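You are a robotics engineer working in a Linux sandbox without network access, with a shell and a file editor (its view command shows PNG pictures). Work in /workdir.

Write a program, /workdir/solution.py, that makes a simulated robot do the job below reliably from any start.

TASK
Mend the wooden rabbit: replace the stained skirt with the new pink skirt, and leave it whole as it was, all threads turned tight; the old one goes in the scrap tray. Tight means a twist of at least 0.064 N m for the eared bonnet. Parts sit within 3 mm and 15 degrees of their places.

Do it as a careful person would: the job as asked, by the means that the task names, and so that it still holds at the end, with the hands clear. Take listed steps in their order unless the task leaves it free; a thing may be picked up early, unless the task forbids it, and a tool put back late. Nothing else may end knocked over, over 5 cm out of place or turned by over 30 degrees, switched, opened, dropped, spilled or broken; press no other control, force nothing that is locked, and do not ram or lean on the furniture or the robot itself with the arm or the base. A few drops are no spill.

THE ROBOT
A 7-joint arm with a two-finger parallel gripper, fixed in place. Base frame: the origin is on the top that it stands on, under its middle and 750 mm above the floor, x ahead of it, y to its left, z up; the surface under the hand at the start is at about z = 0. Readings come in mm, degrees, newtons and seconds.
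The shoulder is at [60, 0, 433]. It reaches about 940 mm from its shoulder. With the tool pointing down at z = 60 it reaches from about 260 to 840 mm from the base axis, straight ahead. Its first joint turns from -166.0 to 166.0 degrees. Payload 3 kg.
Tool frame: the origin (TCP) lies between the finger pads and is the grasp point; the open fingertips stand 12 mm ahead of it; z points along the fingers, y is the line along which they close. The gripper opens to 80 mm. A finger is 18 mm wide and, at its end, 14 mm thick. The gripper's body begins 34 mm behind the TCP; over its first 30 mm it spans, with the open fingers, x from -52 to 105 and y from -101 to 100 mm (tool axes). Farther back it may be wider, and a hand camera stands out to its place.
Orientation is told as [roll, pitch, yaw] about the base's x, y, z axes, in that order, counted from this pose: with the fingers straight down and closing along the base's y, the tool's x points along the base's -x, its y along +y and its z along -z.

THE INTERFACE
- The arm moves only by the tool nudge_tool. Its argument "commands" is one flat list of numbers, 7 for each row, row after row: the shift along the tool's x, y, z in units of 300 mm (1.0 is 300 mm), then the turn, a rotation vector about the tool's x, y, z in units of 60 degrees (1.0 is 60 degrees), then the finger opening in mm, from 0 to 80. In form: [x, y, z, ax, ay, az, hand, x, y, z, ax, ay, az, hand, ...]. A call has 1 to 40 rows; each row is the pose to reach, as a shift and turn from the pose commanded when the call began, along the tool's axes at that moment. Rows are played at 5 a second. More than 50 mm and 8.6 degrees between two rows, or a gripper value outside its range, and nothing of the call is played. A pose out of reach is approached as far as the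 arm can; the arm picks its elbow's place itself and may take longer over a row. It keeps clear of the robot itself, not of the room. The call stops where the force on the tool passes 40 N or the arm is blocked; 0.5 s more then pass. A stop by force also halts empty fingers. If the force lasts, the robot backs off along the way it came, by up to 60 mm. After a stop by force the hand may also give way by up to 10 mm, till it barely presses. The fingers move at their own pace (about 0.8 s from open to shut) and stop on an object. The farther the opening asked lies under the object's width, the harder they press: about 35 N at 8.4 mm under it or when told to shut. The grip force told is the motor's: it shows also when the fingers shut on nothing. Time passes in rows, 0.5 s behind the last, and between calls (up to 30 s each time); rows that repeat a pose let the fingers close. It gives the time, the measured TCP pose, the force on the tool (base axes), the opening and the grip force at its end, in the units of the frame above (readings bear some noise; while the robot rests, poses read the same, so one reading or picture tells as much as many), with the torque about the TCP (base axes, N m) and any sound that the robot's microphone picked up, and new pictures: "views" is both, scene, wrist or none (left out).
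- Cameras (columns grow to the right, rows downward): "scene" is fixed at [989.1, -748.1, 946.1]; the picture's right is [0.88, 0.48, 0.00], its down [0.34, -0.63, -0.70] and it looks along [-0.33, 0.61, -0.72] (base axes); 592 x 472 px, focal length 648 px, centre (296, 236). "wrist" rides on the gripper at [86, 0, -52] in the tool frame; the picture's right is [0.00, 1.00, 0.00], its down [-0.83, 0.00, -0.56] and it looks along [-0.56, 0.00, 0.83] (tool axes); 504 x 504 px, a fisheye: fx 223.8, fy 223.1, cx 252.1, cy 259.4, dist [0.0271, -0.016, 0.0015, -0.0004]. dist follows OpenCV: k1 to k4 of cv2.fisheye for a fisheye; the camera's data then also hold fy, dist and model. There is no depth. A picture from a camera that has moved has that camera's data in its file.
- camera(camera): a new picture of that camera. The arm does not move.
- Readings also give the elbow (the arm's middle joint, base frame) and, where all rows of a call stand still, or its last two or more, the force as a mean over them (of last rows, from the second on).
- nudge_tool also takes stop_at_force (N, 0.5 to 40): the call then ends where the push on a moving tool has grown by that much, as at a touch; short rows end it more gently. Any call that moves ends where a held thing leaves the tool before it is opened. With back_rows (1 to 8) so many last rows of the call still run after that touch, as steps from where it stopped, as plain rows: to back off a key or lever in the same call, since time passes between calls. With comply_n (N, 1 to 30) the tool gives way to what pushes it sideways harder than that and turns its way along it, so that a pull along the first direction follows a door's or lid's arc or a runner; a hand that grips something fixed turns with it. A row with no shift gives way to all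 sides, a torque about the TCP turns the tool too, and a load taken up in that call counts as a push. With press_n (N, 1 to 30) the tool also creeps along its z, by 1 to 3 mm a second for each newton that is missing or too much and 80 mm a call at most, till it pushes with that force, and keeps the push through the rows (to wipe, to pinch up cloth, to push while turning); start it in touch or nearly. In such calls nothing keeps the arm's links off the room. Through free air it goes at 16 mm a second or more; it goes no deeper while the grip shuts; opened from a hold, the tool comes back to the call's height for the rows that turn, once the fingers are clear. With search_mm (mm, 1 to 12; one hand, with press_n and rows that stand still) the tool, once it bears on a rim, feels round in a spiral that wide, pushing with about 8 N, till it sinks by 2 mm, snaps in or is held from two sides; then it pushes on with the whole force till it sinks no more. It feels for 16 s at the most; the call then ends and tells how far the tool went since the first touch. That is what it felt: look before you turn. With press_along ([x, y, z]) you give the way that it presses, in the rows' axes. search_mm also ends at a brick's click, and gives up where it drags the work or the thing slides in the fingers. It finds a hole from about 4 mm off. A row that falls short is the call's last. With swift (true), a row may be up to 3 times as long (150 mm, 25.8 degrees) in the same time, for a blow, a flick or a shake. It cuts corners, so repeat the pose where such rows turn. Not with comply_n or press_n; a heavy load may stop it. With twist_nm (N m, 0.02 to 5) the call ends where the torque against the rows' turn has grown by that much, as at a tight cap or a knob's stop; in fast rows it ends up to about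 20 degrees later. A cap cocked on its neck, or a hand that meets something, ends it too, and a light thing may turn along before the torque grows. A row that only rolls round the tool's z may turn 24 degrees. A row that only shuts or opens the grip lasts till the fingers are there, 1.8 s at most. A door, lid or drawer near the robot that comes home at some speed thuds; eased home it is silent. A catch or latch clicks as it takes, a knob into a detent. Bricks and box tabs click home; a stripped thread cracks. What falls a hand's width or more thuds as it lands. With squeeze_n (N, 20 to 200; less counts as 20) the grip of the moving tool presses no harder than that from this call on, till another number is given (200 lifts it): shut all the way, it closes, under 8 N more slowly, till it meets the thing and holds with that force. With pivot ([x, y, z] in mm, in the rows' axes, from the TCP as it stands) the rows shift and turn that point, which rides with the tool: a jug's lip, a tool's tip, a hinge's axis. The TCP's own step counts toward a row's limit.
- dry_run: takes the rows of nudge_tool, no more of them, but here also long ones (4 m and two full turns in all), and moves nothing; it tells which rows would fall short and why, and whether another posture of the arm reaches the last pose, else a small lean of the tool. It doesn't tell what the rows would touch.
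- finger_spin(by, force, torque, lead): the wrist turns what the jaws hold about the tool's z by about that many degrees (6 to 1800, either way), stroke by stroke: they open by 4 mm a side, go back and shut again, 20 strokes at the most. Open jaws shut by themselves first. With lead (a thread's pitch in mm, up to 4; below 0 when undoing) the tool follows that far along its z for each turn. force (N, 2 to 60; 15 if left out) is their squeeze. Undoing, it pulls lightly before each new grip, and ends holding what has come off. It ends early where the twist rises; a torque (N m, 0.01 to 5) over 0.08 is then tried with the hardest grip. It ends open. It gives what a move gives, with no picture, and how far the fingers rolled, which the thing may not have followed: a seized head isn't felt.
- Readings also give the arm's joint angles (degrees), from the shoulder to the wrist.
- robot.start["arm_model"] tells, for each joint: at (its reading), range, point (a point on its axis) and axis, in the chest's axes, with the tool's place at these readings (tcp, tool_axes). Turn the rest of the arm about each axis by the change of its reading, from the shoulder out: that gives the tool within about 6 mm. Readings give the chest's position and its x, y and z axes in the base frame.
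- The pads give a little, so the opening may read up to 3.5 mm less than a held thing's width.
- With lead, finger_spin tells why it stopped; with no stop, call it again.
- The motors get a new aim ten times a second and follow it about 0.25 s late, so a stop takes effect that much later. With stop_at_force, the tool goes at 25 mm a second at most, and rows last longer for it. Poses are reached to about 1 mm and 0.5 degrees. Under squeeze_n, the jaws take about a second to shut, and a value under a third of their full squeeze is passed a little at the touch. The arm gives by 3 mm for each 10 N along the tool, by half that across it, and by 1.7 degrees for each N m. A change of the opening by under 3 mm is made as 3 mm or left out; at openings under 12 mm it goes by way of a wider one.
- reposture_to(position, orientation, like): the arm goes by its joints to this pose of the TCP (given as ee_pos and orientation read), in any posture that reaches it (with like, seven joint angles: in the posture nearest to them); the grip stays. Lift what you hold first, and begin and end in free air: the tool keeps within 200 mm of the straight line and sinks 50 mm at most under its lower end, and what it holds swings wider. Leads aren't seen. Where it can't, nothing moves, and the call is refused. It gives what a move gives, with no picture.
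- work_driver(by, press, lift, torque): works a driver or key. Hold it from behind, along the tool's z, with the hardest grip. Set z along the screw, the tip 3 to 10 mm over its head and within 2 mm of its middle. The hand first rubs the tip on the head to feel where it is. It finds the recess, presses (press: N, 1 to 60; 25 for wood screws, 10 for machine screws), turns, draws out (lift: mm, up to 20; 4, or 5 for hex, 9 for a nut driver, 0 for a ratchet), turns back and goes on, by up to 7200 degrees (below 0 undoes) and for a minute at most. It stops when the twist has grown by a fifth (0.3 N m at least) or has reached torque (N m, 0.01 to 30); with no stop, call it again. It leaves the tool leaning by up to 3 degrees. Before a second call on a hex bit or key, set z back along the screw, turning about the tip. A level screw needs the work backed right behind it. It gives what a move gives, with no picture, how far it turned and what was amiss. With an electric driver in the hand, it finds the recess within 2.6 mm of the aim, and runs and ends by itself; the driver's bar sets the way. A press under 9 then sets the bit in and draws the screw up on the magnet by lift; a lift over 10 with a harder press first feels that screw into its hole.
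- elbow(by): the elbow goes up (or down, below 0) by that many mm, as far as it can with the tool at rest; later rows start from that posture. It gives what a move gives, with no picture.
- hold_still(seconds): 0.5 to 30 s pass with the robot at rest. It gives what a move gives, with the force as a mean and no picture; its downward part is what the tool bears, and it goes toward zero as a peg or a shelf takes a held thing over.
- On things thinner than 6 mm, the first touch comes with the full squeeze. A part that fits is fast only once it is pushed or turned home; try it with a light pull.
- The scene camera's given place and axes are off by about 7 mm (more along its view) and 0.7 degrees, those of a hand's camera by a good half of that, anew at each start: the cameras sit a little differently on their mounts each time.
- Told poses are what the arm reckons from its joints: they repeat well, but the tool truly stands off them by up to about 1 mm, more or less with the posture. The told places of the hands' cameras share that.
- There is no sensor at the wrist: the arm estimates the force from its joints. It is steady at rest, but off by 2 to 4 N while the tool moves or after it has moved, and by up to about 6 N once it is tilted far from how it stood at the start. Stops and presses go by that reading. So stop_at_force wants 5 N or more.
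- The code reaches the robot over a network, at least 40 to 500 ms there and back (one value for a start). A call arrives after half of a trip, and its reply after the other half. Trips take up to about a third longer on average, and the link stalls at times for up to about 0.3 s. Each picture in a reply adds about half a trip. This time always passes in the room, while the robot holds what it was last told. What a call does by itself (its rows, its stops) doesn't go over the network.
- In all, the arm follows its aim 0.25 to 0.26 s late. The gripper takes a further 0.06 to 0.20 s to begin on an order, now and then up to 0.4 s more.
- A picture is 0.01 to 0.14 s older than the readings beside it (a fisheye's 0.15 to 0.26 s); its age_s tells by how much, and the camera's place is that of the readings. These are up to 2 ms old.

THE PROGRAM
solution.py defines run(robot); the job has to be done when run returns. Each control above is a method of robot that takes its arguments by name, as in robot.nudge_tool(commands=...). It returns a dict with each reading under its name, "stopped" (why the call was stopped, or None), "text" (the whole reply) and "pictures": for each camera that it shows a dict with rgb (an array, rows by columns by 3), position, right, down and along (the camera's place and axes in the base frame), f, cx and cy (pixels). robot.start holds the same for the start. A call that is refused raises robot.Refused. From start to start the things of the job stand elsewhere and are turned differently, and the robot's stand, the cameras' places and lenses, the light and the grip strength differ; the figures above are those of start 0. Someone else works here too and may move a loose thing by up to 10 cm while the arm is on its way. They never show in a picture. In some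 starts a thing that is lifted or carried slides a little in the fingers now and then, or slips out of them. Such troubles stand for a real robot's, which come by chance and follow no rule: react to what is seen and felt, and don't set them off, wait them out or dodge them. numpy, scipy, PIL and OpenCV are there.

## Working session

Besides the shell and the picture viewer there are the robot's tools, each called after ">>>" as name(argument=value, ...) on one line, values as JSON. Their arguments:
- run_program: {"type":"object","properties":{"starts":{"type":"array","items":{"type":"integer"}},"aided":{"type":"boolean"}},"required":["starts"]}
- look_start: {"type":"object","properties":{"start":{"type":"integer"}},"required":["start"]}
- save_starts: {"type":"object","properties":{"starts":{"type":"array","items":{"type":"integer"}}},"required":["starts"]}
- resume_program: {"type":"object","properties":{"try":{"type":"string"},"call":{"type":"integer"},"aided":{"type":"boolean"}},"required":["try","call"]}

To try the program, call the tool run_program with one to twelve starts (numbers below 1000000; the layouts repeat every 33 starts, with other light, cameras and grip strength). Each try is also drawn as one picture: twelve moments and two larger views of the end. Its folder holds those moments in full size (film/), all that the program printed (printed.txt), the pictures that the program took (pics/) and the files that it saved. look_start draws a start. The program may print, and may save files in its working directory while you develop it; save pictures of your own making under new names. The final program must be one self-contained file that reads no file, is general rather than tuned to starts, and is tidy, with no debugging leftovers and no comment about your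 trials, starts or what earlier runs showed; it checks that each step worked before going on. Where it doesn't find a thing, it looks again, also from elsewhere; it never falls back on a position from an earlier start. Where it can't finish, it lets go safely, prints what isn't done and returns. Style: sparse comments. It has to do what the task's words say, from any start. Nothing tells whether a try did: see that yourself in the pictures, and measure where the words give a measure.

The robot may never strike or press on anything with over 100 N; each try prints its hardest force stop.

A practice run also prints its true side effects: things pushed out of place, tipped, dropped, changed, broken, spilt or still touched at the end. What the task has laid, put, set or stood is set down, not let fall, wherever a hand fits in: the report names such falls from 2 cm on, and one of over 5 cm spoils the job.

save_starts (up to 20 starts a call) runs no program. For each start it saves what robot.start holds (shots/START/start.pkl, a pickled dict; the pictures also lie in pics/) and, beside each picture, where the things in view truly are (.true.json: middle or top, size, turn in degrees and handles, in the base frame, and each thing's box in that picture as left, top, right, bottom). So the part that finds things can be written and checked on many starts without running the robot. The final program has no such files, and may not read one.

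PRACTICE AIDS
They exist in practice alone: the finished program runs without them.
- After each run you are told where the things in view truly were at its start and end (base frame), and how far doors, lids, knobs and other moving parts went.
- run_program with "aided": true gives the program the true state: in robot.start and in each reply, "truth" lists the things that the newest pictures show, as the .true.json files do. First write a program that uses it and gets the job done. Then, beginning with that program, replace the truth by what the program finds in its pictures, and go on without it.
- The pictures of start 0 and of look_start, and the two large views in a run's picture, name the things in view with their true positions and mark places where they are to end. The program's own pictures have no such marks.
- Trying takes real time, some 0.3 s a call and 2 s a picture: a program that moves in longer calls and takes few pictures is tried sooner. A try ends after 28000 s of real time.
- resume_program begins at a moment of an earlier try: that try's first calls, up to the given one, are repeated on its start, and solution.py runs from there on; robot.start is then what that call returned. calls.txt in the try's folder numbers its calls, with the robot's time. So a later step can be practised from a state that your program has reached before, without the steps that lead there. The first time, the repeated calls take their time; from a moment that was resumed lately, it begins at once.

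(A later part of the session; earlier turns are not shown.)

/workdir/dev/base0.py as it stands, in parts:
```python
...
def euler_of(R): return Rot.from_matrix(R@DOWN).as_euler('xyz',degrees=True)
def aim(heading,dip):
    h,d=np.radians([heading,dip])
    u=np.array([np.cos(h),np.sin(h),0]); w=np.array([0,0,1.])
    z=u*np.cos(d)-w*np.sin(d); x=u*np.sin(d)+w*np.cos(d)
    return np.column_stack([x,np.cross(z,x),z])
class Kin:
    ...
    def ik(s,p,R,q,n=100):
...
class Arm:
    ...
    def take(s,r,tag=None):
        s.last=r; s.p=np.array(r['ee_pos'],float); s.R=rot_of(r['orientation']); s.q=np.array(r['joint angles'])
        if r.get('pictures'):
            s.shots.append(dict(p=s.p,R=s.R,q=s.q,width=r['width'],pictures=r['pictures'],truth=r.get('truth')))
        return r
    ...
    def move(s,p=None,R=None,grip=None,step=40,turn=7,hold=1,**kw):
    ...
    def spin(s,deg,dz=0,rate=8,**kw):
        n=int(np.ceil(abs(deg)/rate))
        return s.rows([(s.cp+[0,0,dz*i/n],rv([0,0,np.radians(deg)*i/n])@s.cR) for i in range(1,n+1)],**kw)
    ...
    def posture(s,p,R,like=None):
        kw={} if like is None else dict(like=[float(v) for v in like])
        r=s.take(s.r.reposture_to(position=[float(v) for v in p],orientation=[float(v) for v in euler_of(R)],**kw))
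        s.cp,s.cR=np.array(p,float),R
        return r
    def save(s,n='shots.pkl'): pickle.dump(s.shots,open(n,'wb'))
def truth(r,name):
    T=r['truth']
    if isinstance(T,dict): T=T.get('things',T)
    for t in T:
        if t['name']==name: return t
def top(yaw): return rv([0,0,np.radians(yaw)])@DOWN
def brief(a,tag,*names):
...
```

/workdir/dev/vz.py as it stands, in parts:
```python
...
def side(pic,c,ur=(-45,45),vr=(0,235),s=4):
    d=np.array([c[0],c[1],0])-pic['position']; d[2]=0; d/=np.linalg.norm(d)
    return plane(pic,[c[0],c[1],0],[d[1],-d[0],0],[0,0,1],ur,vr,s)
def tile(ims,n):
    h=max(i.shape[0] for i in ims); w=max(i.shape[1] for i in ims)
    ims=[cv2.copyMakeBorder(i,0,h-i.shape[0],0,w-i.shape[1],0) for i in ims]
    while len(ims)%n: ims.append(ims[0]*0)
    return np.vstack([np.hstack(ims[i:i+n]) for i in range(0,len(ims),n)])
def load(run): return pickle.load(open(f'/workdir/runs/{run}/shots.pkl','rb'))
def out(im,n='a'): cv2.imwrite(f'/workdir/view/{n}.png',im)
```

>>> resume_program(try="007_start0", call=84, aided=true)

```text
start 0: the program ran to its end; ended at 327 s after 59 calls; force stops 0; side effects: none; picture: runs/008_start0/film.png
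truly, at the start (base frame, mm): rabbit stand middle [641.0, -31.0, 86.0], turned 39.0 degrees; pink skirt middle [700.0, -213.0, 25.0], turned 13.0 degrees; blue bodice middle [644.0, -34.0, 91.0], turned 39.0 degrees; ruff collar middle [641.0, -31.0, 115.0], turned 39.0 degrees; wooden rabbit head middle [644.0, -34.0, 140.0], turned 39.0 degrees; eared bonnet middle [641.0, -31.0, 194.0], turned 39.0 degrees; stained skirt middle [641.0, -31.0, 47.0], turned 39.0 degrees; scrap tray top [660.0, 125.0, 4.0], turned 90.0 degrees; doll ear middle [269.0, -163.0, 224.0], turned to 0.1 degrees (shut -60.0, open 60.0); ball of yarn middle [379.0, 67.0, 104.0], turned -70.0 degrees; ball of yarn middle [448.0, 1.0, 49.0], turned -83.0 degrees; ball of yarn middle [337.0, -14.0, 53.0], turned 110.0 degrees; doll ear middle [195.0, -161.0, 224.0], turned to 0.1 degrees (shut -60.0, open 60.0); wicker basket middle [390.0, 70.0, 43.0], turned -82.0 degrees; far doll arm middle [297.0, -209.0, 67.0], turned to 0.0 degrees (shut -40.0, open 170.0); ball of yarn middle [427.0, 153.0, 55.0], turned 99.0 degrees
truly, at the end (base frame, mm): rabbit stand middle [640.0, -31.0, 86.0], turned 39.0 degrees; pink skirt middle [640.0, -31.0, 47.0], turned 69.0 degrees; blue bodice middle [642.0, -34.0, 91.0], turned 39.0 degrees; ruff collar middle [640.0, -32.0, 115.0], turned 36.0 degrees; wooden rabbit head middle [643.0, -34.0, 140.0], turned 38.0 degrees; eared bonnet middle [560.0, -331.0, 33.0], turned 0.0 degrees; stained skirt middle [657.0, 119.0, 29.0], turned 10.0 degrees; scrap tray top [660.0, 125.0, 4.0], turned 90.0 degrees; ball of yarn middle [448.0, 1.0, 49.0], turned -83.0 degrees; scrap tray middle [660.0, 125.0, 11.0], turned 90.0 degrees; ball of yarn middle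 [379.0, 67.0, 104.0], turned -70.0 degrees; wicker basket middle [390.0, 70.0, 43.0], turned -82.0 degrees; ball of yarn middle [427.0, 153.0, 55.0], turned 99.0 degrees; ball of yarn middle [337.0, -14.0, 53.0], turned 110.0 degrees; doll ear middle [269.0, -163.0, 224.0], turned to 0.1 degrees (shut -60.0, open 60.0); far doll arm middle [297.0, -209.0, 67.0], turned to 0.0 degrees (shut -40.0, open 170.0)
truly, parts that move: doll ear turns from -60 (shut) to 60 (open) degrees: 0.1 at the start, 0.1 to 0.1 on the way, 0.1 at the end; doll ear turns from -60 (shut) to 60 (open) degrees: 0.1 at the start, 0.1 to 0.1 on the way, 0.1 at the end; far doll arm turns from -40 (shut) to 170 (open) degrees: 0 at the start, 0 to 0 on the way, 0 at the end; doll ear turns from -60 (shut) to 60 (open) degrees: 0.1 at the start, 0.1 to 0.1 on the way, 0.1 at the end; doll leg turns from -12 (shut) to 85 (open) degrees: -0.1 at the start, -0.1 to -0.1 on the way, -0.1 at the end
 y39 t0 | stand [640, -31, 86] y39 t0
down t267.2 p[640.5, -30.7, 99.0] yaw-60.2 F[-0.6, -5.6, 4.4] T[-0.02, -0.06, 0.11] w49.3 ff35 j7 26 stop= | bodice [642, -33, 91] y39 t0 | stand [640, -31, 86] y39 t0
off t270.7 p[664.5, -71.5, 111.8] yaw-60.1 F[-0.5, -2.6, 1.4] T[-0.09, -0.22, -0.13] w79.9 ff0 j7 28 stop= | bodice [643, -34, 91] y39 t0 | stand [640, -31, 86] y39 t0
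at collar t279.1 p[560.3, -148.7, 16.1] yaw-89.8 F[1.1, -1.9, 0.9] T[-0.2, -0.03, 0.35] w79.9 ff0 j7 20 stop= | collar [560, -150, 5] y35 t0 | stand [640, -31, 86] y39 t0
shut t281.5 p[560.2, -148.8, 16.0] yaw-89.8 F[1.1, -1.9, 1.1] T[-0.18, -0.02, 0.33] w42.5 ff35 j7 20 stop= | collar [560, -150, 5] y35 t0 | stand [640, -31, 86] y39 t0
over t286.7 p[637.3, -30.7, 199.4] yaw-89.8 F[-0.6, -2.5, 1.8] T[-0.18, -0.43, -0.18] w42.5 ff35 j7 40 stop= | collar [637, -32, 188] y35 t0 | stand [640, -31, 86] y39 t0
on t289.5 p[638.8, -31.1, 185.6] yaw-89.8 F[-0.5, -2.5, 2.3] T[-0.21, -0.25, -0.08] w42.5 ff35 j7 39 stop=stopped in row 10: the force on the tool chan | collar [639, -32, 175] y35 t0 | stand [640, -31, 86] y39 t0
down t290.7 p[638.4, -30.8, 185.9] yaw-89.7 F[0.7, -2.3, 1.5] T[-0.13, -0.14, 0.04] w42.5 ff35 j7 39 stop=stopped in row 3: the force on the tool chang | collar [638, -32, 175] y35 t0 | stand [640, -31, 86] y39 t0
off t293.8 p[637.4, -80.2, 199.8] yaw-89.6 F[0.0, -1.8, 0.3] T[-0.14, 0.01, 0.11] w79.9 ff0 j7 38 stop= | collar [640, -32, 115] y36 t0 | stand [640, -31, 86] y39 t0
at wooden t305.1 p[641.5, -325.8, 20.8] yaw-90.3 F[-1.2, -2.8, 0.8] T[0.02, -0.35, -0.14] w79.9 ff0 j7 36 stop= | wooden [641, -330, 20] y-1 t0 | stand [640, -31, 86] y39 t0
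shut t307.6 p[641.6, -325.7, 20.6] yaw-90.3 F[-1.1, -2.6, 1.0] T[0.02, -0.32, -0.16] w43.9 ff35 j7 36 stop= | wooden [641, -330, 20] y-1 t0 | stand [640, -31, 86] y39 t0
over t316.2 p[641.1, -30.0, 203.6] yaw-51.3 F[-1.3, -2.8, -0.6] T[-0.08, -0.41, -0.13] w43.9 ff34 j7 28 stop= | wooden [644, -34, 203] y38 t0 | stand [640, -31, 86] y39 t0
on t319.6 p[640.5, -30.0, 179.3] yaw-51.4 F[-0.7, -3.6, 0.3] T[0.03, -0.16, -0.08] w43.9 ff35 j7 28 stop= | wooden [643, -34, 179] y38 t0 | stand [640, -31, 86] y39 t0
down t322.2 p[640.8, -30.3, 140.6] yaw-51.3 F[-2.3, -2.6, 5.7] T[0.11, -0.19, 0.01] w43.9 ff35 j7 26 stop= | wooden [643, -34, 140] y38 t0 | stand [640, -31, 86] y39 t0
off t325.8 p[672.3, -69.7, 153.4] yaw-51.4 F[-1.1, -2.4, -0.5] T[-0.1, -0.11, -0.15] w79.9 ff0 j7 28 stop= | wooden [643, -34, 140] y38 t0 | stand [640, -31, 86] y39 t0
```

```bash
cd /workdir/dev; cat ../runs/008_start0/printed.txt | cut -c1-230 | head -14; python3 - <<'E'
from vz import *
S=load('008_start0')
ims=[s['pictures']['wrist']['rgb'][:,:,::-1] for s in S if 'wrist' in s['pictures']]
print(len(ims))
out(tile(ims[-16:],4))
E
```

```text
at stained t200.1 p[640.4, -30.4, 71.7] yaw-89.4 F[0.1, -3.1, 0.0] T[-0.08, -0.22, -0.08] w79.9 ff0 j7 27 stop= | stained [640, -31, 47] y39 t0 | stand [640, -31, 86] y39 t0
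shut t202.4 p[640.4, -30.5, 71.9] yaw-89.5 F[0.1, -3.0, 0.4] T[-0.11, -0.19, -0.1] w38.8 ff35 j7 27 stop= | stained [641, -31, 47] y39 t0 | stand [640, -31, 86] y39 t0
lift t207.5 p[640.0, -30.2, 236.3] yaw-89.5 F[0.5, -2.7, 0.1] T[-0.07, -0.15, -0.14] w36.4 ff34 j7 35 stop= | stained [640, -32, 208] y39 t1 | stand [640, -31, 86] y39 t0
tray t214.2 p[660.0, 125.9, 60.5] yaw-120.1 F[-0.5, -3.1, 1.9] T[0.0, -0.17, 0.22] w36.4 ff34 j7 19 stop=stopped in row 12: the force on the tool chan | stained [657, 120, 33] y9 t9 | stand [640, -31, 86] y39 t0
tray t217.5 p[660.2, 125.6, 120.3] yaw-120.2 F[-0.1, -2.6, -0.1] T[0.09, -0.06, 0.04] w79.9 ff0 j7 24 stop= | stained [657, 119, 29] y10 t0 | stand [640, -31, 86] y39 t0
at pink t226.5 p[700.9, -212.6, 49.9] yaw-149.9 F[0.2, -1.3, 1.0] T[0.02, -0.02, 0.1] w79.9 ff0 j7 24 stop= | pink [700, -213, 25] y13 t0 | stand [640, -31, 86] y39 t0
shut t228.8 p[701.0, -212.6, 50.2] yaw-149.8 F[0.5, -0.8, 2.4] T[0.03, -0.02, 0.17] w38.1 ff35 j7 24 stop= | pink [700, -213, 25] y12 t0 | stand [640, -31, 86] y39 t0
over t237.3 p[642.1, -31.2, 233.2] yaw-89.8 F[-0.3, -2.8, 0.3] T[-0.04, -0.21, -0.08] w35.7 ff35 j7 35 stop= | pink [642, -33, 204] y71 t0 | stand [640, -31, 86] y39 t0
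on t239.6 p[641.3, -30.2, 223.2] yaw-90.2 F[-1.3, -2.1, 1.5] T[-0.22, -0.08, 0.08] w35.7 ff35 j7 35 stop=stopped in row 7: the force on the tool chang | pink [641, -32, 194] y71 t0 | stand [640, -31, 86] y39 t0
down t240.7 p[641.6, -30.6, 223.4] yaw-90.5 F[-1.2, -3.1, 1.9] T[-0.03, -0.08, -0.18] w35.4 ff35 j7 35 stop=stopped in row 2: the force on the tool chang | pink [642, -32, 194] y71 t2 | stand [640, -31, 86] y39 t0
off t244.0 p[642.5, -81.3, 237.8] yaw-89.9 F[0.3, -2.8, 0.5] T[-0.07, -0.05, -0.01] w79.6 ff0 j7 36 stop= | pink [640, -31, 47] y70 t0 | stand [640, -31, 86] y39 t0
at bodice t252.5 p[621.2, -170.7, 27.0] yaw-60.0 F[-0.8, -2.3, 1.0] T[-0.13, -0.26, -0.06] w79.6 ff0 j7 20 stop= | bodice [622, -174, 19] y39 t0 | stand [640, -31, 86] y39 t0
shut t254.7 p[621.1, -170.8, 27.0] yaw-60.1 F[-0.9, -2.4, 1.1] T[-0.13, -0.23, -0.08] w49.3 ff35 j7 20 stop= | bodice [623, -173, 19] y39 t0 | stand [640, -31, 86] y39 t0
over t259.9 p[640.7, -28.9, 209.0] yaw-60.0 F[-0.6, -1.2, 0.2] T[-0.11, -0.34, 0.09] w49.3 ff35 j7 30 stop= | bodice [643, -32, 201] y39 t0 | stand [640, -31, 86] y39 t0
16
```

```bash
cd /workdir; tail -1 runs/008_start0/calls.txt; cat > dev/e7.py <<'E'
def run(robot):
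    a=Arm(robot); K=Kin(robot.start)
    c=np.array([640.3,-31,0]); b=np.array([560,-331,0.])
    a.move([640,-200,280]); p=b+[0,0,200]
    q,e,m=K.ik(p,top(0),[-30,20,0,120,0,40,-30]); a.posture(p,top(0),q)
    a.move(b+[0,0,80],grip=50); a.move(b+[0,0,38],step=10); a.move(grip=0,hold=5,squeeze_n=35); brief(a,'shut','bonnet')
    a.move(b+[0,0,260]); a.move(c+[0,0,260],top(90)); a.move(c+[0,0,215],views='wrist'); brief(a,'over','bonnet','stand')
    a.move(c+[0,0,196],step=1,stop_at_force=5); brief(a,'on','bonnet','stand')
    for k in range(9):
        for j in range(2):
            r=a.spin(-90,-0.31,twist_nm=0.1); brief(a,'spun','bonnet','stand')
            if r['stopped']: print(r['stopped'])
        a.move(grip=50,hold=3); brief(a,'open','bonnet','stand')
        if abs(truth(a.last,'rabbit stand')['yaw']-39)>8: break
        y=truth(a.last,'eared bonnet')['yaw']; y=(y%180)
        z=truth(a.last,'eared bonnet')['foot_top_z'][0]
        cur=euler_of(a.cR)[2]
        a.spin((y-cur)%360,0,rate=20); a.move(c+[0,0,z+38]); a.move(grip=0,hold=5); brief(a,'shut','bonnet','stand')
    a.save()
E
cat dev/base0.py dev/e7.py > solution.py
```

```text
143 327.0 s nudge_tool
```

>>> resume_program(try="008_start0", call=143, aided=true)

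```text
start 0: the program ran to its end; ended at 360 s after 12 calls; force stops 2, the hardest at 41 N; side effects: none; picture: runs/009_start0/film.png
truly, at the start (base frame, mm): rabbit stand middle [641.0, -31.0, 86.0], turned 39.0 degrees; pink skirt middle [700.0, -213.0, 25.0], turned 13.0 degrees; blue bodice middle [644.0, -34.0, 91.0], turned 39.0 degrees; ruff collar middle [641.0, -31.0, 115.0], turned 39.0 degrees; wooden rabbit head middle [644.0, -34.0, 140.0], turned 39.0 degrees; eared bonnet middle [641.0, -31.0, 194.0], turned 39.0 degrees; stained skirt middle [641.0, -31.0, 47.0], turned 39.0 degrees; scrap tray top [660.0, 125.0, 4.0], turned 90.0 degrees; doll ear middle [269.0, -163.0, 224.0], turned to 0.1 degrees (shut -60.0, open 60.0); ball of yarn middle [379.0, 67.0, 104.0], turned -70.0 degrees; ball of yarn middle [448.0, 1.0, 49.0], turned -83.0 degrees; ball of yarn middle [337.0, -14.0, 53.0], turned 110.0 degrees; doll ear middle [195.0, -161.0, 224.0], turned to 0.1 degrees (shut -60.0, open 60.0); wicker basket middle [390.0, 70.0, 43.0], turned -82.0 degrees; far doll arm middle [297.0, -209.0, 67.0], turned to 0.0 degrees (shut -40.0, open 170.0); ball of yarn middle [427.0, 153.0, 55.0], turned 99.0 degrees
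truly, at the end (base frame, mm): rabbit stand middle [621.0, 52.0, 86.0], turned 16.0 degrees; pink skirt middle [681.0, -223.0, 25.0], turned 51.0 degrees; blue bodice middle [622.0, -174.0, 19.0], turned 39.0 degrees; ruff collar middle [560.0, -150.0, 5.0], turned 35.0 degrees; wooden rabbit head middle [641.0, -330.0, 20.0], turned -1.0 degrees; eared bonnet middle [643.0, -31.0, 33.0], turned 25.0 degrees; stained skirt middle [621.0, 53.0, 47.0], turned 20.0 degrees; scrap tray top [670.0, 160.0, 4.0], turned 78.0 degrees; ball of yarn middle [448.0, 1.0, 49.0], turned -83.0 degrees; scrap tray middle [670.0, 160.0, 11.0], turned 78.0 degrees; ball of yarn middle [380.0, 67.0, 104.0], turned -70.0 degrees; ball of yarn middle [427.0, 153.0, 55.0], turned 99.0 degrees; wicker basket middle [390.0, 70.0, 43.0], turned -82.0 degrees; ball of yarn middle [337.0, -14.0, 53.0], turned 110.0 degrees; ball of yarn middle [320.0, 137.0, 48.0], turned -94.0 degrees; doll ear middle [269.0, -163.0, 224.0], turned to 0.1 degrees (shut -60.0, open 60.0)
truly, parts that move: doll ear turns from -60 (shut) to 60 (open) degrees: 0.1 at the start, 0.1 to 0.1 on the way, 0.1 at the end; doll ear turns from -60 (shut) to 60 (open) degrees: 0.1 at the start, 0.1 to 0.1 on the way, 0.1 at the end; far doll arm turns from -40 (shut) to 170 (open) degrees: 0 at the start, 0 to 0 on the way, 0 at the end; doll ear turns from -60 (shut) to 60 (open) degrees: 0.1 at the start, 0.1 to 0.1 on the way, 0.1 at the end
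shut t341.9 p[559.4, -330.9, 38.3] yaw0.1 F[-0.2, -0.7, 1.2] T[-0.12, -0.14, 0.12] w5.8 ff35 j7 -37 stop= {'stops so far': '2, the hardest at 41 N'} | bonnet [560, -331, 33] y0 t0
over t348.7 p[640.2, -31.5, 215.4] yaw89.9 F[0.2, -1.8, 1.9] T[0.04, -0.13, 0.23] w5.8 ff35 j7 -86 stop= {'stops so far': '2, the hardest at 41 N'} | bonnet [640, -30, 211] y90 t3 | stand [621, 52, 86] y16 t0
on t353.5 p[640.6, -30.7, 196.0] yaw89.9 F[0.6, -1.6, 0.8] T[0.08, -0.14, 0.0] w5.8 ff34 j7 -85 stop= {'stops so far': '2, the hardest at 41 N'} | bonnet [641, -29, 192] y90 t3 | stand [621, 52, 86] y16 t0
spun t354.7 p[640.6, -30.6, 195.7] yaw80.1 F[-0.9, -1.1, 0.0] T[-0.11, -0.31, 0.03] w5.8 ff35 j7 -76 stop=stopped in row 3: the torque grew by the amou {'stops so far': '2, the hardest at 41 N'} | bonnet [641, -29, 191] y80 t3 | stand [621, 52, 86] y16 t0
stopped in row 3: the torque grew by the amount asked; the commanded pose is now the measured one
spun t357.6 p[640.4, -31.1, 195.4] yaw25.7 F[0.1, -1.1, 1.0] T[-0.04, -0.16, 0.04] w5.8 ff35 j7 -27 stop=stopped in row 8: the torque grew by the amou {'stops so far': '2, the hardest at 41 N'} | bonnet [642, -31, 191] y26 t3 | stand [621, 52, 86] y16 t0
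stopped in row 8: the torque grew by the amount asked; the commanded pose is now the measured one
open t359.5 p[640.3, -31.1, 195.3] yaw25.3 F[0.2, -1.2, 0.9] T[0.0, -0.08, 0.11] w50.0 ff0 j7 -27 stop= {'stops so far': '2, the hardest at 41 N'} | bonnet [643, -31, 33] y25 t0 | stand [621, 52, 86] y16 t0
```

```bash
cd /workdir; cut -c1-200 runs/009_start0/printed.txt | head -30
```

```text
shut t341.9 p[559.4, -330.9, 38.3] yaw0.1 F[-0.2, -0.7, 1.2] T[-0.12, -0.14, 0.12] w5.8 ff35 j7 -37 stop= {'stops so far': '2, the hardest at 41 N'} | bonnet [560, -331, 33] y0 t0
over t348.7 p[640.2, -31.5, 215.4] yaw89.9 F[0.2, -1.8, 1.9] T[0.04, -0.13, 0.23] w5.8 ff35 j7 -86 stop= {'stops so far': '2, the hardest at 41 N'} | bonnet [640, -30, 211] y90 t3 | stand [621, 52, 86
on t353.5 p[640.6, -30.7, 196.0] yaw89.9 F[0.6, -1.6, 0.8] T[0.08, -0.14, 0.0] w5.8 ff34 j7 -85 stop= {'stops so far': '2, the hardest at 41 N'} | bonnet [641, -29, 192] y90 t3 | stand [621, 52, 86] y
spun t354.7 p[640.6, -30.6, 195.7] yaw80.1 F[-0.9, -1.1, 0.0] T[-0.11, -0.31, 0.03] w5.8 ff35 j7 -76 stop=stopped in row 3: the torque grew by the amou {'stops so far': '2, the hardest at 41 N'} | bon
stopped in row 3: the torque grew by the amount asked; the commanded pose is now the measured one
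spun t357.6 p[640.4, -31.1, 195.4] yaw25.7 F[0.1, -1.1, 1.0] T[-0.04, -0.16, 0.04] w5.8 ff35 j7 -27 stop=stopped in row 8: the torque grew by the amou {'stops so far': '2, the hardest at 41 N'} | bonn
stopped in row 8: the torque grew by the amount asked; the commanded pose is now the measured one
open t359.5 p[640.3, -31.1, 195.3] yaw25.3 F[0.2, -1.2, 0.9] T[0.0, -0.08, 0.11] w50.0 ff0 j7 -27 stop= {'stops so far': '2, the hardest at 41 N'} | bonnet [643, -31, 33] y25 t0 | stand [621, 52, 86] 
```

```bash
cd /workdir; diff <(head -143 runs/008_start0/calls.txt) <(head -143 runs/009_start0/calls.txt) | head -20; ls runs/009_start0/film
```

```text
89,143c89,143
< 89 207.5 s nudge_tool
< 90 209.5 s nudge_tool
< 91 211.1 s nudge_tool
< 92 214.2 s nudge_tool
< 93 216.2 s nudge_tool
< 94 217.5 s nudge_tool
< 95 218.9 s nudge_tool
< 96 221.8 s nudge_tool
< 97 223.4 s nudge_tool
< 98 226.5 s nudge_tool
< 99 228.8 s nudge_tool
< 100 232.3 s nudge_tool
< 101 235.0 s nudge_tool
< 102 236.1 s nudge_tool
< 103 237.3 s nudge_tool
< 104 239.6 s nudge_tool
< 105 240.7 s nudge_tool
< 106 242.7 s nudge_tool
< 107 244.0 s nudge_tool
00_192s.png
01_202s.png
02_214s.png
03_228s.png
04_243s.png
05_259s.png
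06_274s.png
07_291s.png
08_307s.png
09_326s.png
10_344s.png
11_360s.png
```

View /workdir/runs/009_start0/film.png

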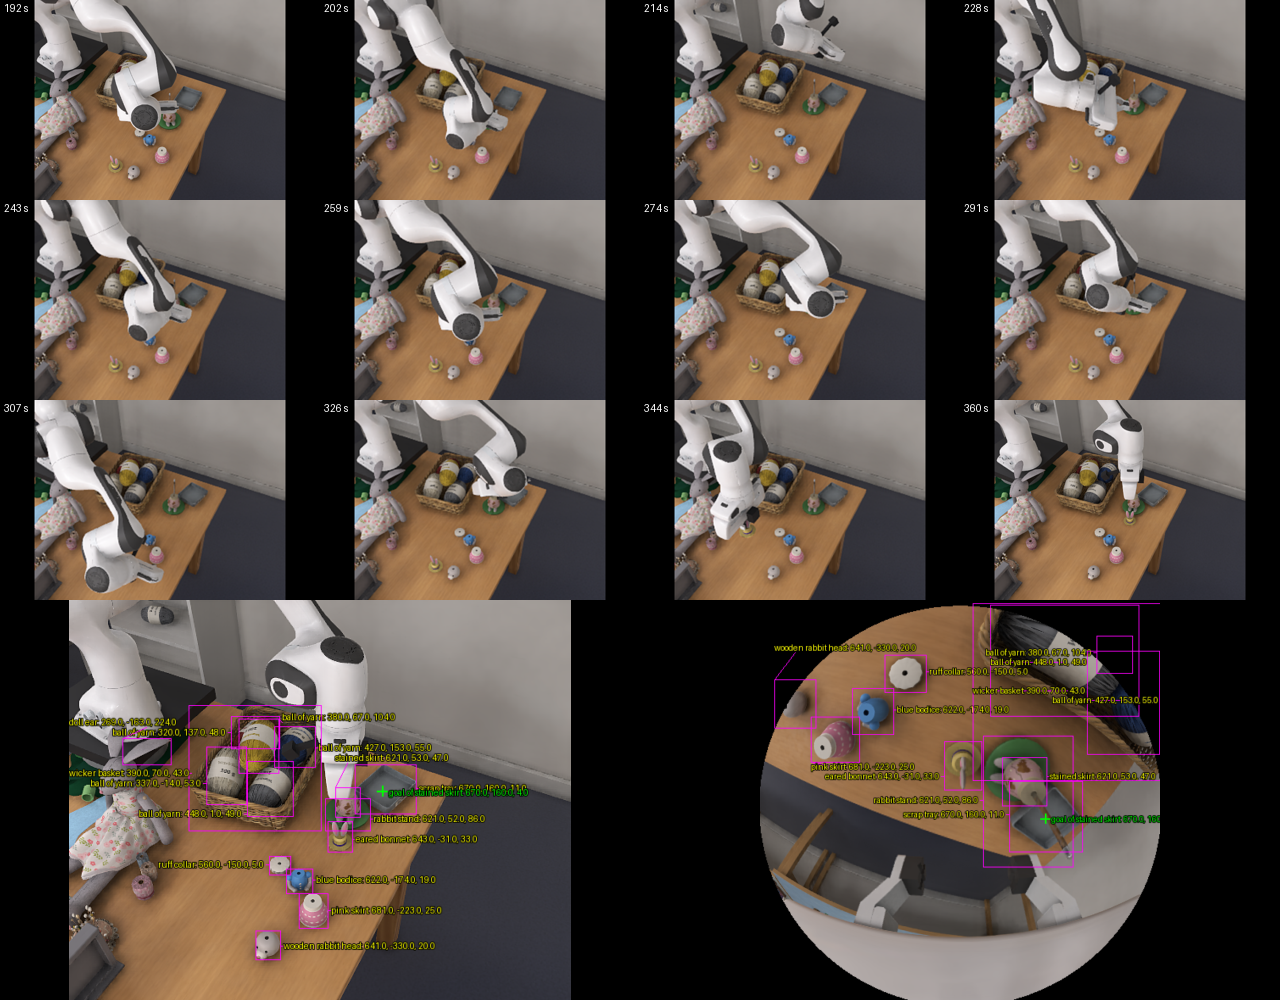

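```bash
cd /workdir/dev; sed -n 86,90p ../runs/009_start0/calls.txt;  python3 - <<'E'
from vz import *
S=load('008_start0')
for i,s in enumerate(S): print(i,s['p'],s['width'],list(s['pictures']))
W=[s['pictures'].get('wrist') for s in S]
d=pickle.load(open('/workdir/shots/28/start.pkl','rb'))
d2=pickle.load(open('/workdir/shots/18/start.pkl','rb'))
ims=[side(d['pictures']['scene'],(492,-177),(-45,45),(-30,80),5),side(d2['pictures']['scene'],(284,27),(-45,45),(-30,80),5)]
S7=load('007_start0'); 
ims.append(side(S7[-3]['pictures']['wrist'],(644,-33),(-45,45),(-20,90),5))
out(np.vstack([tile(ims,3),cv2.resize(tile([W[i][ 'rgb'][:,:,::-1] for i in (2,3,4,5,6,7)],3),None,fx=1350/1512,fy=1350/1512)]))
E
```

```text
86 197.0 s nudge_tool
87 200.1 s nudge_tool
88 202.4 s nudge_tool
89 204.7 s nudge_tool
90 206.7 s nudge_tool
0 [640.3 -80.   92.2] 79.9 ['wrist']
1 [640.4 -30.5  71.9] 38.8 ['wrist']
2 [640.  -30.2 236.3] 36.4 ['wrist']
3 [660.  125.9  60.5] 36.4 ['scene', 'wrist']
4 [ 658.  -238.2   69.7] 79.9 ['wrist']
5 [ 701.  -212.6   50.2] 38.1 ['wrist']
6 [642.1 -31.2 233.2] 35.7 ['wrist']
7 [ 645.1 -214.1   46.7] 79.6 ['wrist']
8 [ 621.1 -170.8   27. ] 49.3 ['wrist']
9 [640.7 -28.9 209. ] 49.3 ['wrist']
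10 [ 560.4 -199.2   35.9] 79.9 ['wrist']
11 [ 560.2 -148.8   16. ] 42.5 ['wrist']
12 [637.3 -30.7 199.4] 42.5 ['wrist']
13 [ 637.7 -374.7   87.4] 79.9 ['wrist']
14 [ 641.6 -325.7   20.6] 43.9 ['wrist']
15 [641.1 -30.  203.6] 43.9 ['wrist']
```

View /workdir/view/a.png

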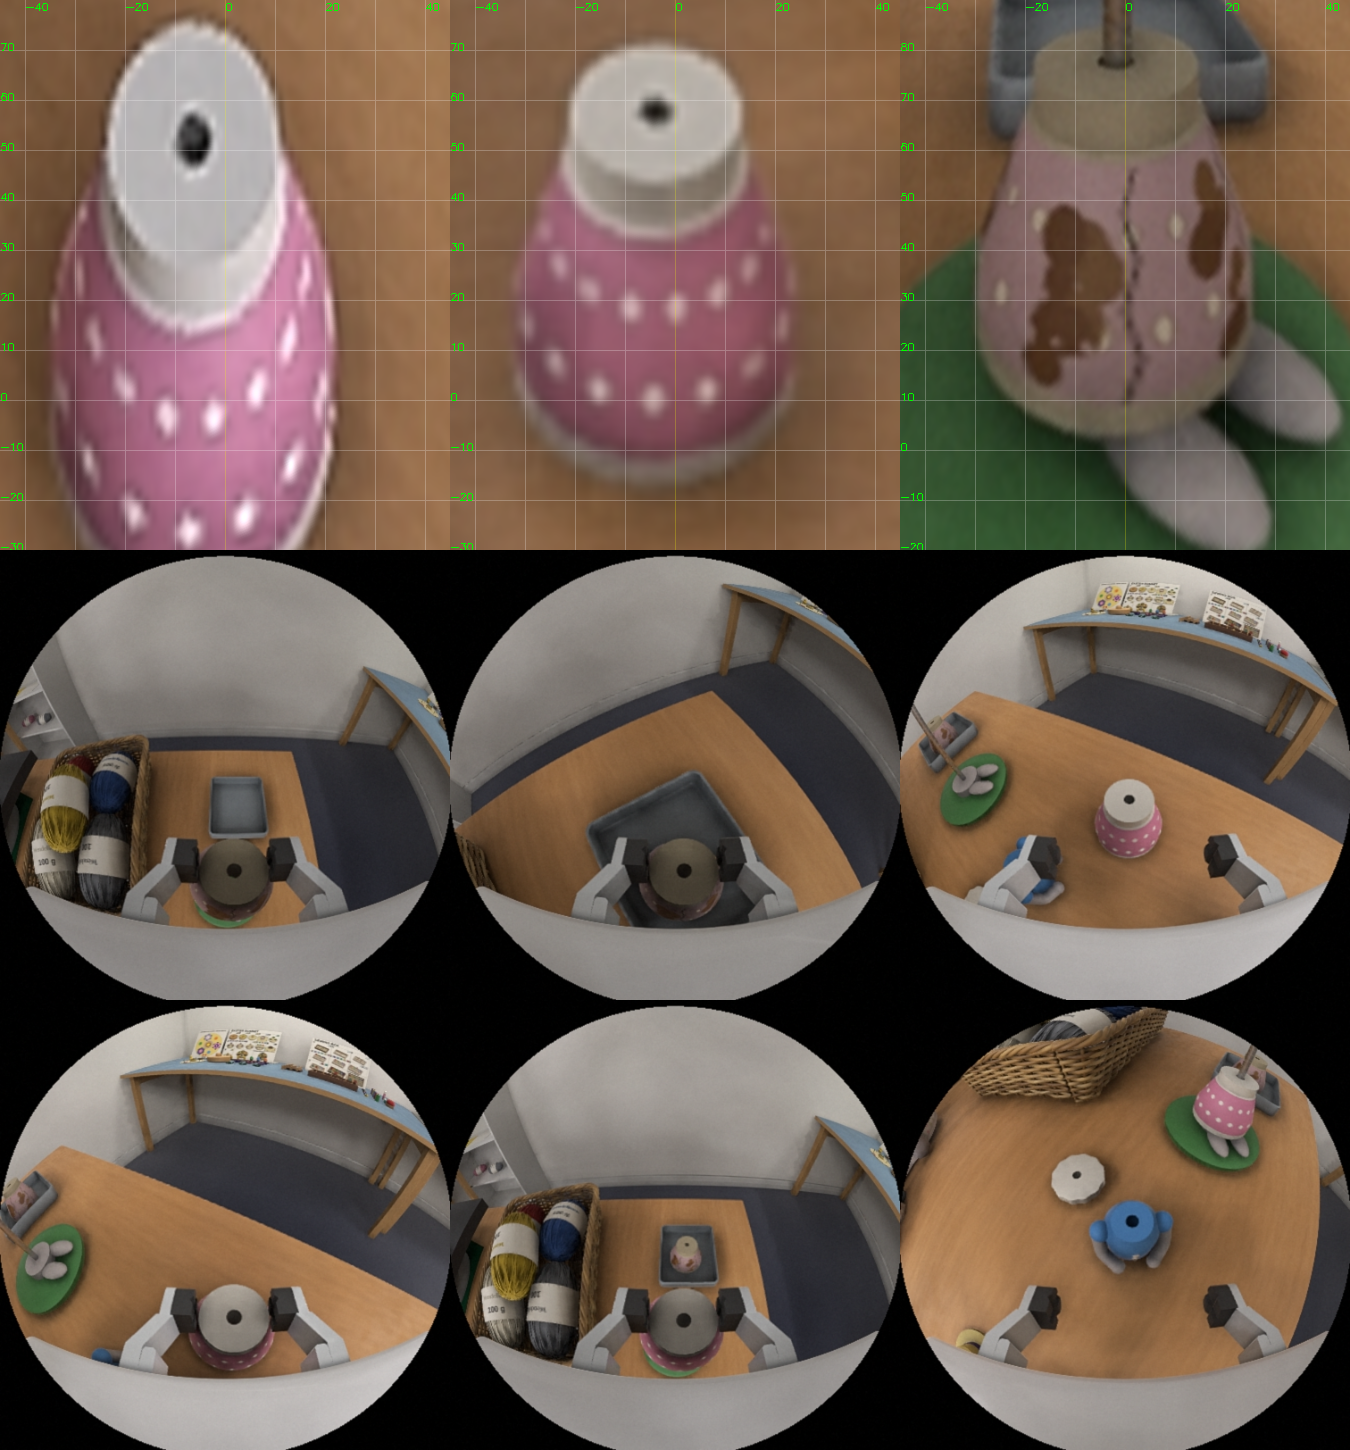

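```bash
cd /workdir; cat > dev/e8.py <<'E'
def run(robot):
    a=Arm(robot)
    c=np.array([640,-31.3,0])
    a.move(c+[0,-50,230],aim(90,20)); a.move(c+[0,-50,90])
    def rel(): 
        t=truth(a.last,'stained skirt'); return 'w%.1f ff%.0f tcp-top %.1f t%d F%s %s'%(a.last['width'],a.last['finger_force'],a.p[2]-t['centre'][2]-25,t['tilt'],a.last['force'],(a.last['stopped'] or '')[:30])
    for z,sq,du in [(75,200,0),(75,35,0),(74,22,0),(77,35,0),(76,35,-4),(76,35,4),(73,35,0),(76,35,1.5)]:
        off=np.array([0,du,0]) if du!=1.5 else np.array([1.5,0,0])
        a.move(c+off+[0,0,z],step=10); a.move(grip=0,hold=6,squeeze_n=sq); s=rel()
        r=a.move(c+off+[0,0,z+15],step=3); s+=' | '+rel()
        if not r['stopped']:
            r=a.move(c+off+[0,0,z+90],step=8); s+=' | '+rel()
        if not r['stopped']:
            a.take(robot.hold_still(seconds=6)); s+=' | '+rel()
            a.move(c+off+[0,0,z+3],step=10)
        print(z,sq,du,s)
        a.move(grip=60,hold=3)
E
cat dev/base0.py dev/e8.py > solution.py
```

```text
(no output)
```

>>> resume_program(try="007_start0", call=84, aided=true)

```text
start 0: the program ran to its end; ended at 320 s after 50 calls; force stops 0; side effects: none; picture: runs/010_start0/film.png
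truly, at the start (base frame, mm): rabbit stand middle [641.0, -31.0, 86.0], turned 39.0 degrees; pink skirt middle [700.0, -213.0, 25.0], turned 13.0 degrees; blue bodice middle [644.0, -34.0, 91.0], turned 39.0 degrees; ruff collar middle [641.0, -31.0, 115.0], turned 39.0 degrees; wooden rabbit head middle [644.0, -34.0, 140.0], turned 39.0 degrees; eared bonnet middle [641.0, -31.0, 194.0], turned 39.0 degrees; stained skirt middle [641.0, -31.0, 47.0], turned 39.0 degrees; scrap tray top [660.0, 125.0, 4.0], turned 90.0 degrees; doll ear middle [269.0, -163.0, 224.0], turned to 0.1 degrees (shut -60.0, open 60.0); ball of yarn middle [379.0, 67.0, 104.0], turned -70.0 degrees; ball of yarn middle [448.0, 1.0, 49.0], turned -83.0 degrees; ball of yarn middle [337.0, -14.0, 53.0], turned 110.0 degrees; doll ear middle [195.0, -161.0, 224.0], turned to 0.1 degrees (shut -60.0, open 60.0); wicker basket middle [390.0, 70.0, 43.0], turned -82.0 degrees; far doll arm middle [297.0, -209.0, 67.0], turned to 0.0 degrees (shut -40.0, open 170.0); ball of yarn middle [427.0, 153.0, 55.0], turned 99.0 degrees
truly, at the end (base frame, mm): rabbit stand middle [640.0, -32.0, 86.0], turned 39.0 degrees; pink skirt middle [700.0, -213.0, 25.0], turned 13.0 degrees; blue bodice middle [622.0, -174.0, 19.0], turned 39.0 degrees; wooden rabbit head middle [641.0, -330.0, 20.0], turned -1.0 degrees; eared bonnet middle [560.0, -331.0, 33.0], turned 0.0 degrees; stained skirt middle [640.0, -32.0, 47.0], turned 42.0 degrees; scrap tray top [660.0, 125.0, 4.0], turned 90.0 degrees; scrap tray middle [660.0, 125.0, 11.0], turned 90.0 degrees; ball of yarn middle [448.0, 1.0, 49.0], turned -83.0 degrees; wicker basket middle [390.0, 70.0, 43.0], turned -82.0 degrees; ball of yarn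 middle [379.0, 67.0, 104.0], turned -70.0 degrees; ball of yarn middle [427.0, 153.0, 55.0], turned 99.0 degrees; ball of yarn middle [337.0, -14.0, 53.0], turned 110.0 degrees; ball of yarn middle [320.0, 137.0, 48.0], turned -94.0 degrees; far doll arm middle [297.0, -209.0, 67.0], turned to 0.0 degrees (shut -40.0, open 170.0); lace roll middle [335.0, -299.0, 18.0], turned -90.0 degrees
truly, parts that move: doll ear turns from -60 (shut) to 60 (open) degrees: 0.1 at the start, 0.1 to 0.1 on the way, 0.1 at the end; doll ear turns from -60 (shut) to 60 (open) degrees: 0.1 at the start, 0.1 to 0.1 on the way, 0.1 at the end; far doll arm turns from -40 (shut) to 170 (open) degrees: 0 at the start, 0 to 0 on the way, 0 at the end; doll ear turns from -60 (shut) to 60 (open) degrees: 0.1 at the start, 0.1 to 0.1 on the way, 0.1 at the end
75 200 0 w36.0 ff35 tcp-top 3.8 t0 F[0.7, -3.0, 1.4]  | w35.7 ff35 tcp-top 4.1 t1 F[-0.1, -2.4, -0.1]  | w35.7 ff35 tcp-top 4.1 t1 F[-0.7, -3.1, 0.6]  | w35.7 ff35 tcp-top 4.0 t1 F[-0.6, -3.1, 0.6] 
75 35 0 w36.4 ff35 tcp-top 3.2 t0 F[-0.4, -2.7, 0.7]  | w35.4 ff31 tcp-top 4.8 t1 F[-0.8, -2.4, -0.7]  | w35.4 ff31 tcp-top 4.6 t1 F[0.1, -2.4, 0.0]  | w35.4 ff31 tcp-top 5.4 t1 F[-0.1, -2.5, -0.1] 
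74 22 0 w37.1 ff19 tcp-top 2.3 t0 F[-0.9, -2.9, 0.2]  | w37.1 ff20 tcp-top 2.2 t0 F[-1.0, -2.5, -1.1]  | w23.5 ff0 tcp-top 46.4 t0 F[-0.6, -3.2, 0.6] stopped in row 4: the held thi
77 35 0 w35.7 ff35 tcp-top 4.7 t0 F[0.4, -2.8, 0.8]  | w5.8 ff35 tcp-top 13.3 t0 F[2.2, -3.4, -1.0] stopped in row 4: the held thi
76 35 -4 w36.4 ff35 tcp-top 4.7 t0 F[-0.8, -4.2, 0.4]  | w36.0 ff35 tcp-top 5.4 t1 F[-1.2, -3.0, -1.1]  | w36.0 ff35 tcp-top 5.4 t1 F[-1.6, -0.4, -0.2]  | w36.0 ff35 tcp-top 5.2 t1 F[-1.4, -0.3, -0.6] 
76 35 4 w35.0 ff35 tcp-top 4.5 t0 F[0.0, -3.0, 1.3]  | w5.8 ff16 tcp-top 13.6 t0 F[-1.9, -3.6, 2.0] stopped in row 4: the held thi
73 35 0 w37.4 ff35 tcp-top 1.6 t0 F[0.1, -1.9, 1.2]  | w37.1 ff34 tcp-top 1.7 t1 F[-0.7, -3.1, -0.4]  | w37.1 ff34 tcp-top 2.0 t1 F[0.3, -2.5, 0.1]  | w37.1 ff35 tcp-top 2.0 t1 F[0.3, -2.6, 0.1] 
76 35 1.5 w35.7 ff34 tcp-top 4.3 t0 F[-3.2, -3.4, 4.1]  | w33.0 ff33 tcp-top 8.4 t1 F[-4.4, -2.3, -1.1]  | w33.0 ff32 tcp-top 8.7 t1 F[-1.9, -2.0, 0.3]  | w33.0 ff33 tcp-top 8.7 t1 F[-2.1, -2.0, 0.6]
```

```bash
cd /workdir; cat > dev/e9.py <<'E'
def run(robot):
    a=Arm(robot)
    c=np.array([640,-31.3,0])
    a.move(c+[0,-50,230],aim(90,20)); a.move(c+[0,-50,90]); a.move(c+[0,0,70],step=10)
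    def rel(): 
        t=truth(a.last,'stained skirt'); st=truth(a.last,'rabbit stand'); return 'z%.1f w%.1f ff%.0f tcp-bot %.1f t%d st%s/%d F%s %s'%(a.p[2],a.last['width'],a.last['finger_force'],a.p[2]-t['centre'][2]+25,t['tilt'],[int(v) for v in st['centre']],st['tilt'],a.last['force'],(a.last['stopped'] or '')[:30])
    for z in (62,58,55,52,49,46,43,40,37):
        r=a.move(c+[0,0,z],step=2,stop_at_force=6); 
        if r['stopped']: print('stop',rel()); break
        a.move(grip=0,hold=4,squeeze_n=200); print(rel()); a.move(grip=66,hold=2)
    a.move(c+[0,0,43],step=3); a.move(grip=0,hold=4,views='wrist')
    a.move(c+[0,0,90],step=5); print('lift',rel())
    for d in (25,30,35,40,45):
        a.move(c+[0,0,90+(d-20)],aim(90,d),turn=2); print('pivot',d,rel())
    a.move(c+[0,0,205],step=8,views='wrist'); print('off',rel())
    a.move(c+[0,0,115],step=3,stop_at_force=8); print('on',rel())
    a.move(c+[0,0,90],aim(90,20),turn=2); print('pivot',rel())
    a.move(c+[0,0,40],step=3,stop_at_force=8); print('down',rel())
    a.save()
E
cat dev/base0.py dev/e9.py > solution.py
```

```text
(no output)
```

>>> resume_program(try="007_start0", call=84, aided=true)

```text
start 0: the program ran to its end; ended at 269 s after 42 calls; force stops 0; side effects: bunny skirt old is still touched; picture: runs/011_start0/film.png
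truly, at the start (base frame, mm): rabbit stand middle [641.0, -31.0, 86.0], turned 39.0 degrees; pink skirt middle [700.0, -213.0, 25.0], turned 13.0 degrees; blue bodice middle [644.0, -34.0, 91.0], turned 39.0 degrees; ruff collar middle [641.0, -31.0, 115.0], turned 39.0 degrees; wooden rabbit head middle [644.0, -34.0, 140.0], turned 39.0 degrees; eared bonnet middle [641.0, -31.0, 194.0], turned 39.0 degrees; stained skirt middle [641.0, -31.0, 47.0], turned 39.0 degrees; scrap tray top [660.0, 125.0, 4.0], turned 90.0 degrees; doll ear middle [269.0, -163.0, 224.0], turned to 0.1 degrees (shut -60.0, open 60.0); ball of yarn middle [379.0, 67.0, 104.0], turned -70.0 degrees; ball of yarn middle [448.0, 1.0, 49.0], turned -83.0 degrees; ball of yarn middle [337.0, -14.0, 53.0], turned 110.0 degrees; doll ear middle [195.0, -161.0, 224.0], turned to 0.1 degrees (shut -60.0, open 60.0); wicker basket middle [390.0, 70.0, 43.0], turned -82.0 degrees; far doll arm middle [297.0, -209.0, 67.0], turned to 0.0 degrees (shut -40.0, open 170.0); ball of yarn middle [427.0, 153.0, 55.0], turned 99.0 degrees
truly, at the end (base frame, mm): rabbit stand middle [641.0, -35.0, 86.0], turned 37.0 degrees; pink skirt middle [700.0, -213.0, 25.0], turned 13.0 degrees; wooden rabbit head middle [641.0, -330.0, 20.0], turned -1.0 degrees; eared bonnet middle [560.0, -331.0, 33.0], turned 0.0 degrees; stained skirt middle [640.0, -35.0, 47.0], turned 35.0 degrees; scrap tray top [660.0, 125.0, 4.0], turned 90.0 degrees; scrap tray middle [660.0, 125.0, 11.0], turned 90.0 degrees; ball of yarn middle [448.0, 1.0, 49.0], turned -83.0 degrees; wicker basket middle [390.0, 70.0, 43.0], turned -82.0 degrees; ball of yarn middle [427.0, 153.0, 55.0], turned 99.0 degrees; ball of yarn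 middle [379.0, 67.0, 104.0], turned -70.0 degrees; ball of yarn middle [337.0, -14.0, 53.0], turned 110.0 degrees; ball of yarn middle [320.0, 137.0, 48.0], turned -94.0 degrees; far doll arm middle [297.0, -209.0, 67.0], turned to 0.0 degrees (shut -40.0, open 170.0); lace roll middle [335.0, -299.0, 18.0], turned -90.0 degrees; grey ribbon roll middle [310.0, -285.0, 20.0], turned -90.0 degrees
truly, parts that move: doll ear turns from -60 (shut) to 60 (open) degrees: 0.1 at the start, 0.1 to 0.1 on the way, 0.1 at the end; doll ear turns from -60 (shut) to 60 (open) degrees: 0.1 at the start, 0.1 to 0.1 on the way, 0.1 at the end; far doll arm turns from -40 (shut) to 170 (open) degrees: 0 at the start, 0 to 0 on the way, 0 at the end; doll ear turns from -60 (shut) to 60 (open) degrees: 0.1 at the start, 0.1 to 0.1 on the way, 0.1 at the end
z62.6 w44.2 ff35 tcp-bot 40.6 t0 st[640, -31, 86]/0 F[-0.6, -3.5, 1.7] 
z58.6 w46.6 ff34 tcp-bot 36.6 t0 st[640, -31, 86]/0 F[-0.8, -3.9, 1.4] 
z55.2 w48.6 ff34 tcp-bot 33.2 t0 st[640, -31, 86]/0 F[-0.6, -3.0, 2.1] 
z52.6 w50.3 ff35 tcp-bot 30.6 t0 st[640, -31, 86]/0 F[0.2, -2.6, 0.7] 
z48.9 w52.4 ff35 tcp-bot 26.9 t0 st[640, -31, 86]/0 F[0.0, -2.5, 2.0] 
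z46.6 w54.1 ff35 tcp-bot 24.6 t0 st[640, -31, 86]/0 F[-0.3, -2.8, 1.7] 
z43.1 w54.7 ff35 tcp-bot 21.1 t0 st[640, -31, 86]/0 F[-0.5, -2.7, 0.5] 
z40.0 w54.7 ff35 tcp-bot 18.0 t0 st[640, -31, 86]/0 F[0.1, -3.3, 0.6] 
z37.5 w54.7 ff35 tcp-bot 15.5 t0 st[640, -31, 86]/0 F[0.6, -3.5, 1.0] 
lift z89.7 w54.7 ff35 tcp-bot 20.7 t0 st[640, -31, 86]/0 F[0.1, -4.1, -0.5] 
pivot 25 z94.5 w54.7 ff35 tcp-bot 21.5 t2 st[640, -31, 86]/0 F[-0.9, -0.7, -1.2] 
pivot 30 z100.2 w54.7 ff35 tcp-bot 21.2 t2 st[640, -33, 86]/0 F[2.4, -3.0, -0.9] 
pivot 35 z105.3 w54.7 ff35 tcp-bot 21.3 t2 st[640, -33, 86]/0 F[0.1, -2.7, 1.1] 
pivot 40 z110.4 w54.7 ff35 tcp-bot 20.4 t2 st[640, -35, 86]/0 F[1.0, -4.0, -0.7] 
pivot 45 z114.2 w54.7 ff35 tcp-bot 20.2 t6 st[640, -36, 88]/3 F[-1.1, -1.0, -4.0] 
off z205.6 w54.7 ff35 tcp-bot 20.6 t6 st[642, -41, 86]/0 F[0.5, -2.8, -0.2] 
on z190.5 w54.7 ff35 tcp-bot 20.5 t6 st[642, -42, 86]/0 F[-0.1, -1.8, 1.6] stopped in row 7: the force on
pivot z90.6 w54.4 ff34 tcp-bot 19.6 t2 st[641, -36, 86]/0 F[1.8, -7.0, 2.2] 
down z42.0 w54.4 ff34 tcp-bot 20.0 t0 st[641, -35, 86]/0 F[-0.7, -5.6, 7.0]
```

```bash
cd /workdir; head -4 runs/011_start0/printed.txt
```

```text
z62.6 w44.2 ff35 tcp-bot 40.6 t0 st[640, -31, 86]/0 F[-0.6, -3.5, 1.7] 
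z58.6 w46.6 ff34 tcp-bot 36.6 t0 st[640, -31, 86]/0 F[-0.8, -3.9, 1.4] 
z55.2 w48.6 ff34 tcp-bot 33.2 t0 st[640, -31, 86]/0 F[-0.6, -3.0, 2.1] 
z52.6 w50.3 ff35 tcp-bot 30.6 t0 st[640, -31, 86]/0 F[0.2, -2.6, 0.7] 
```

```bash
cd /workdir; cat > dev/e10.py <<'E'
def run(robot):
    a=Arm(robot); a.cp=np.array([641,-31,249.]); a.cR=top(39)
    c=np.array([640.3,-31.5,0])
    def b(tag):
        t=truth(a.last,'eared bonnet'); s=truth(a.last,'rabbit stand')
        print(tag,'p%s yaw%.0f F%s Tz%.2f w%.1f'%(a.last['ee_pos'],a.last['orientation'][2],a.last['force'],a.last['ft_torque'][2],a.last['width']),'bon',t['centre'],t['foot_top_z'][0],t['yaw'],t['tilt'],'st',s['centre'][:2],s['yaw'],s['tilt'],(a.last['stopped'] or '')[:40],a.last.get('sound',''),[l for l in a.last['text'].split('\n') if 'sound' in l or 'heard' in l])
    a.spin(70); a.move(c+[0,0,214]); b('over')
    a.move(c+[0,0,196],step=1,stop_at_force=5); b('on')
    for k in range(9):
        for j in range(3):
            a.spin(-60,-0.21); b('spun')
            if abs(truth(a.last,'rabbit stand')['yaw']-39)>8: break
        a.move(grip=50,hold=3); b('open')
        if abs(truth(a.last,'rabbit stand')['yaw']-39)>8: break
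        a.spin(180,0,rate=20); a.move(grip=0,hold=5)
    a.move(a.cp+[0,0,80]); a.move([600,-300,280]);a.move([600,-300,280],top(-30))
    K=Kin(robot.start); R=aim(60,34); p=np.array([600,-280,240.])
    q,e,m=K.ik(p,R,[-40,57,22,109,81,53,20]); a.posture(p,R,q)
    for d in (20,30,34,45,60):
        a.move([600,-280,60],aim(60,d)); a.move([600,-280,5],step=1.5,stop_at_force=5); print('table touch dip',d,a.last['ee_pos'],a.last['orientation'],a.last['force'])
        a.move([600,-280,60])
E
cat dev/base0.py dev/e10.py > solution.py
```

```text
(no output)
```

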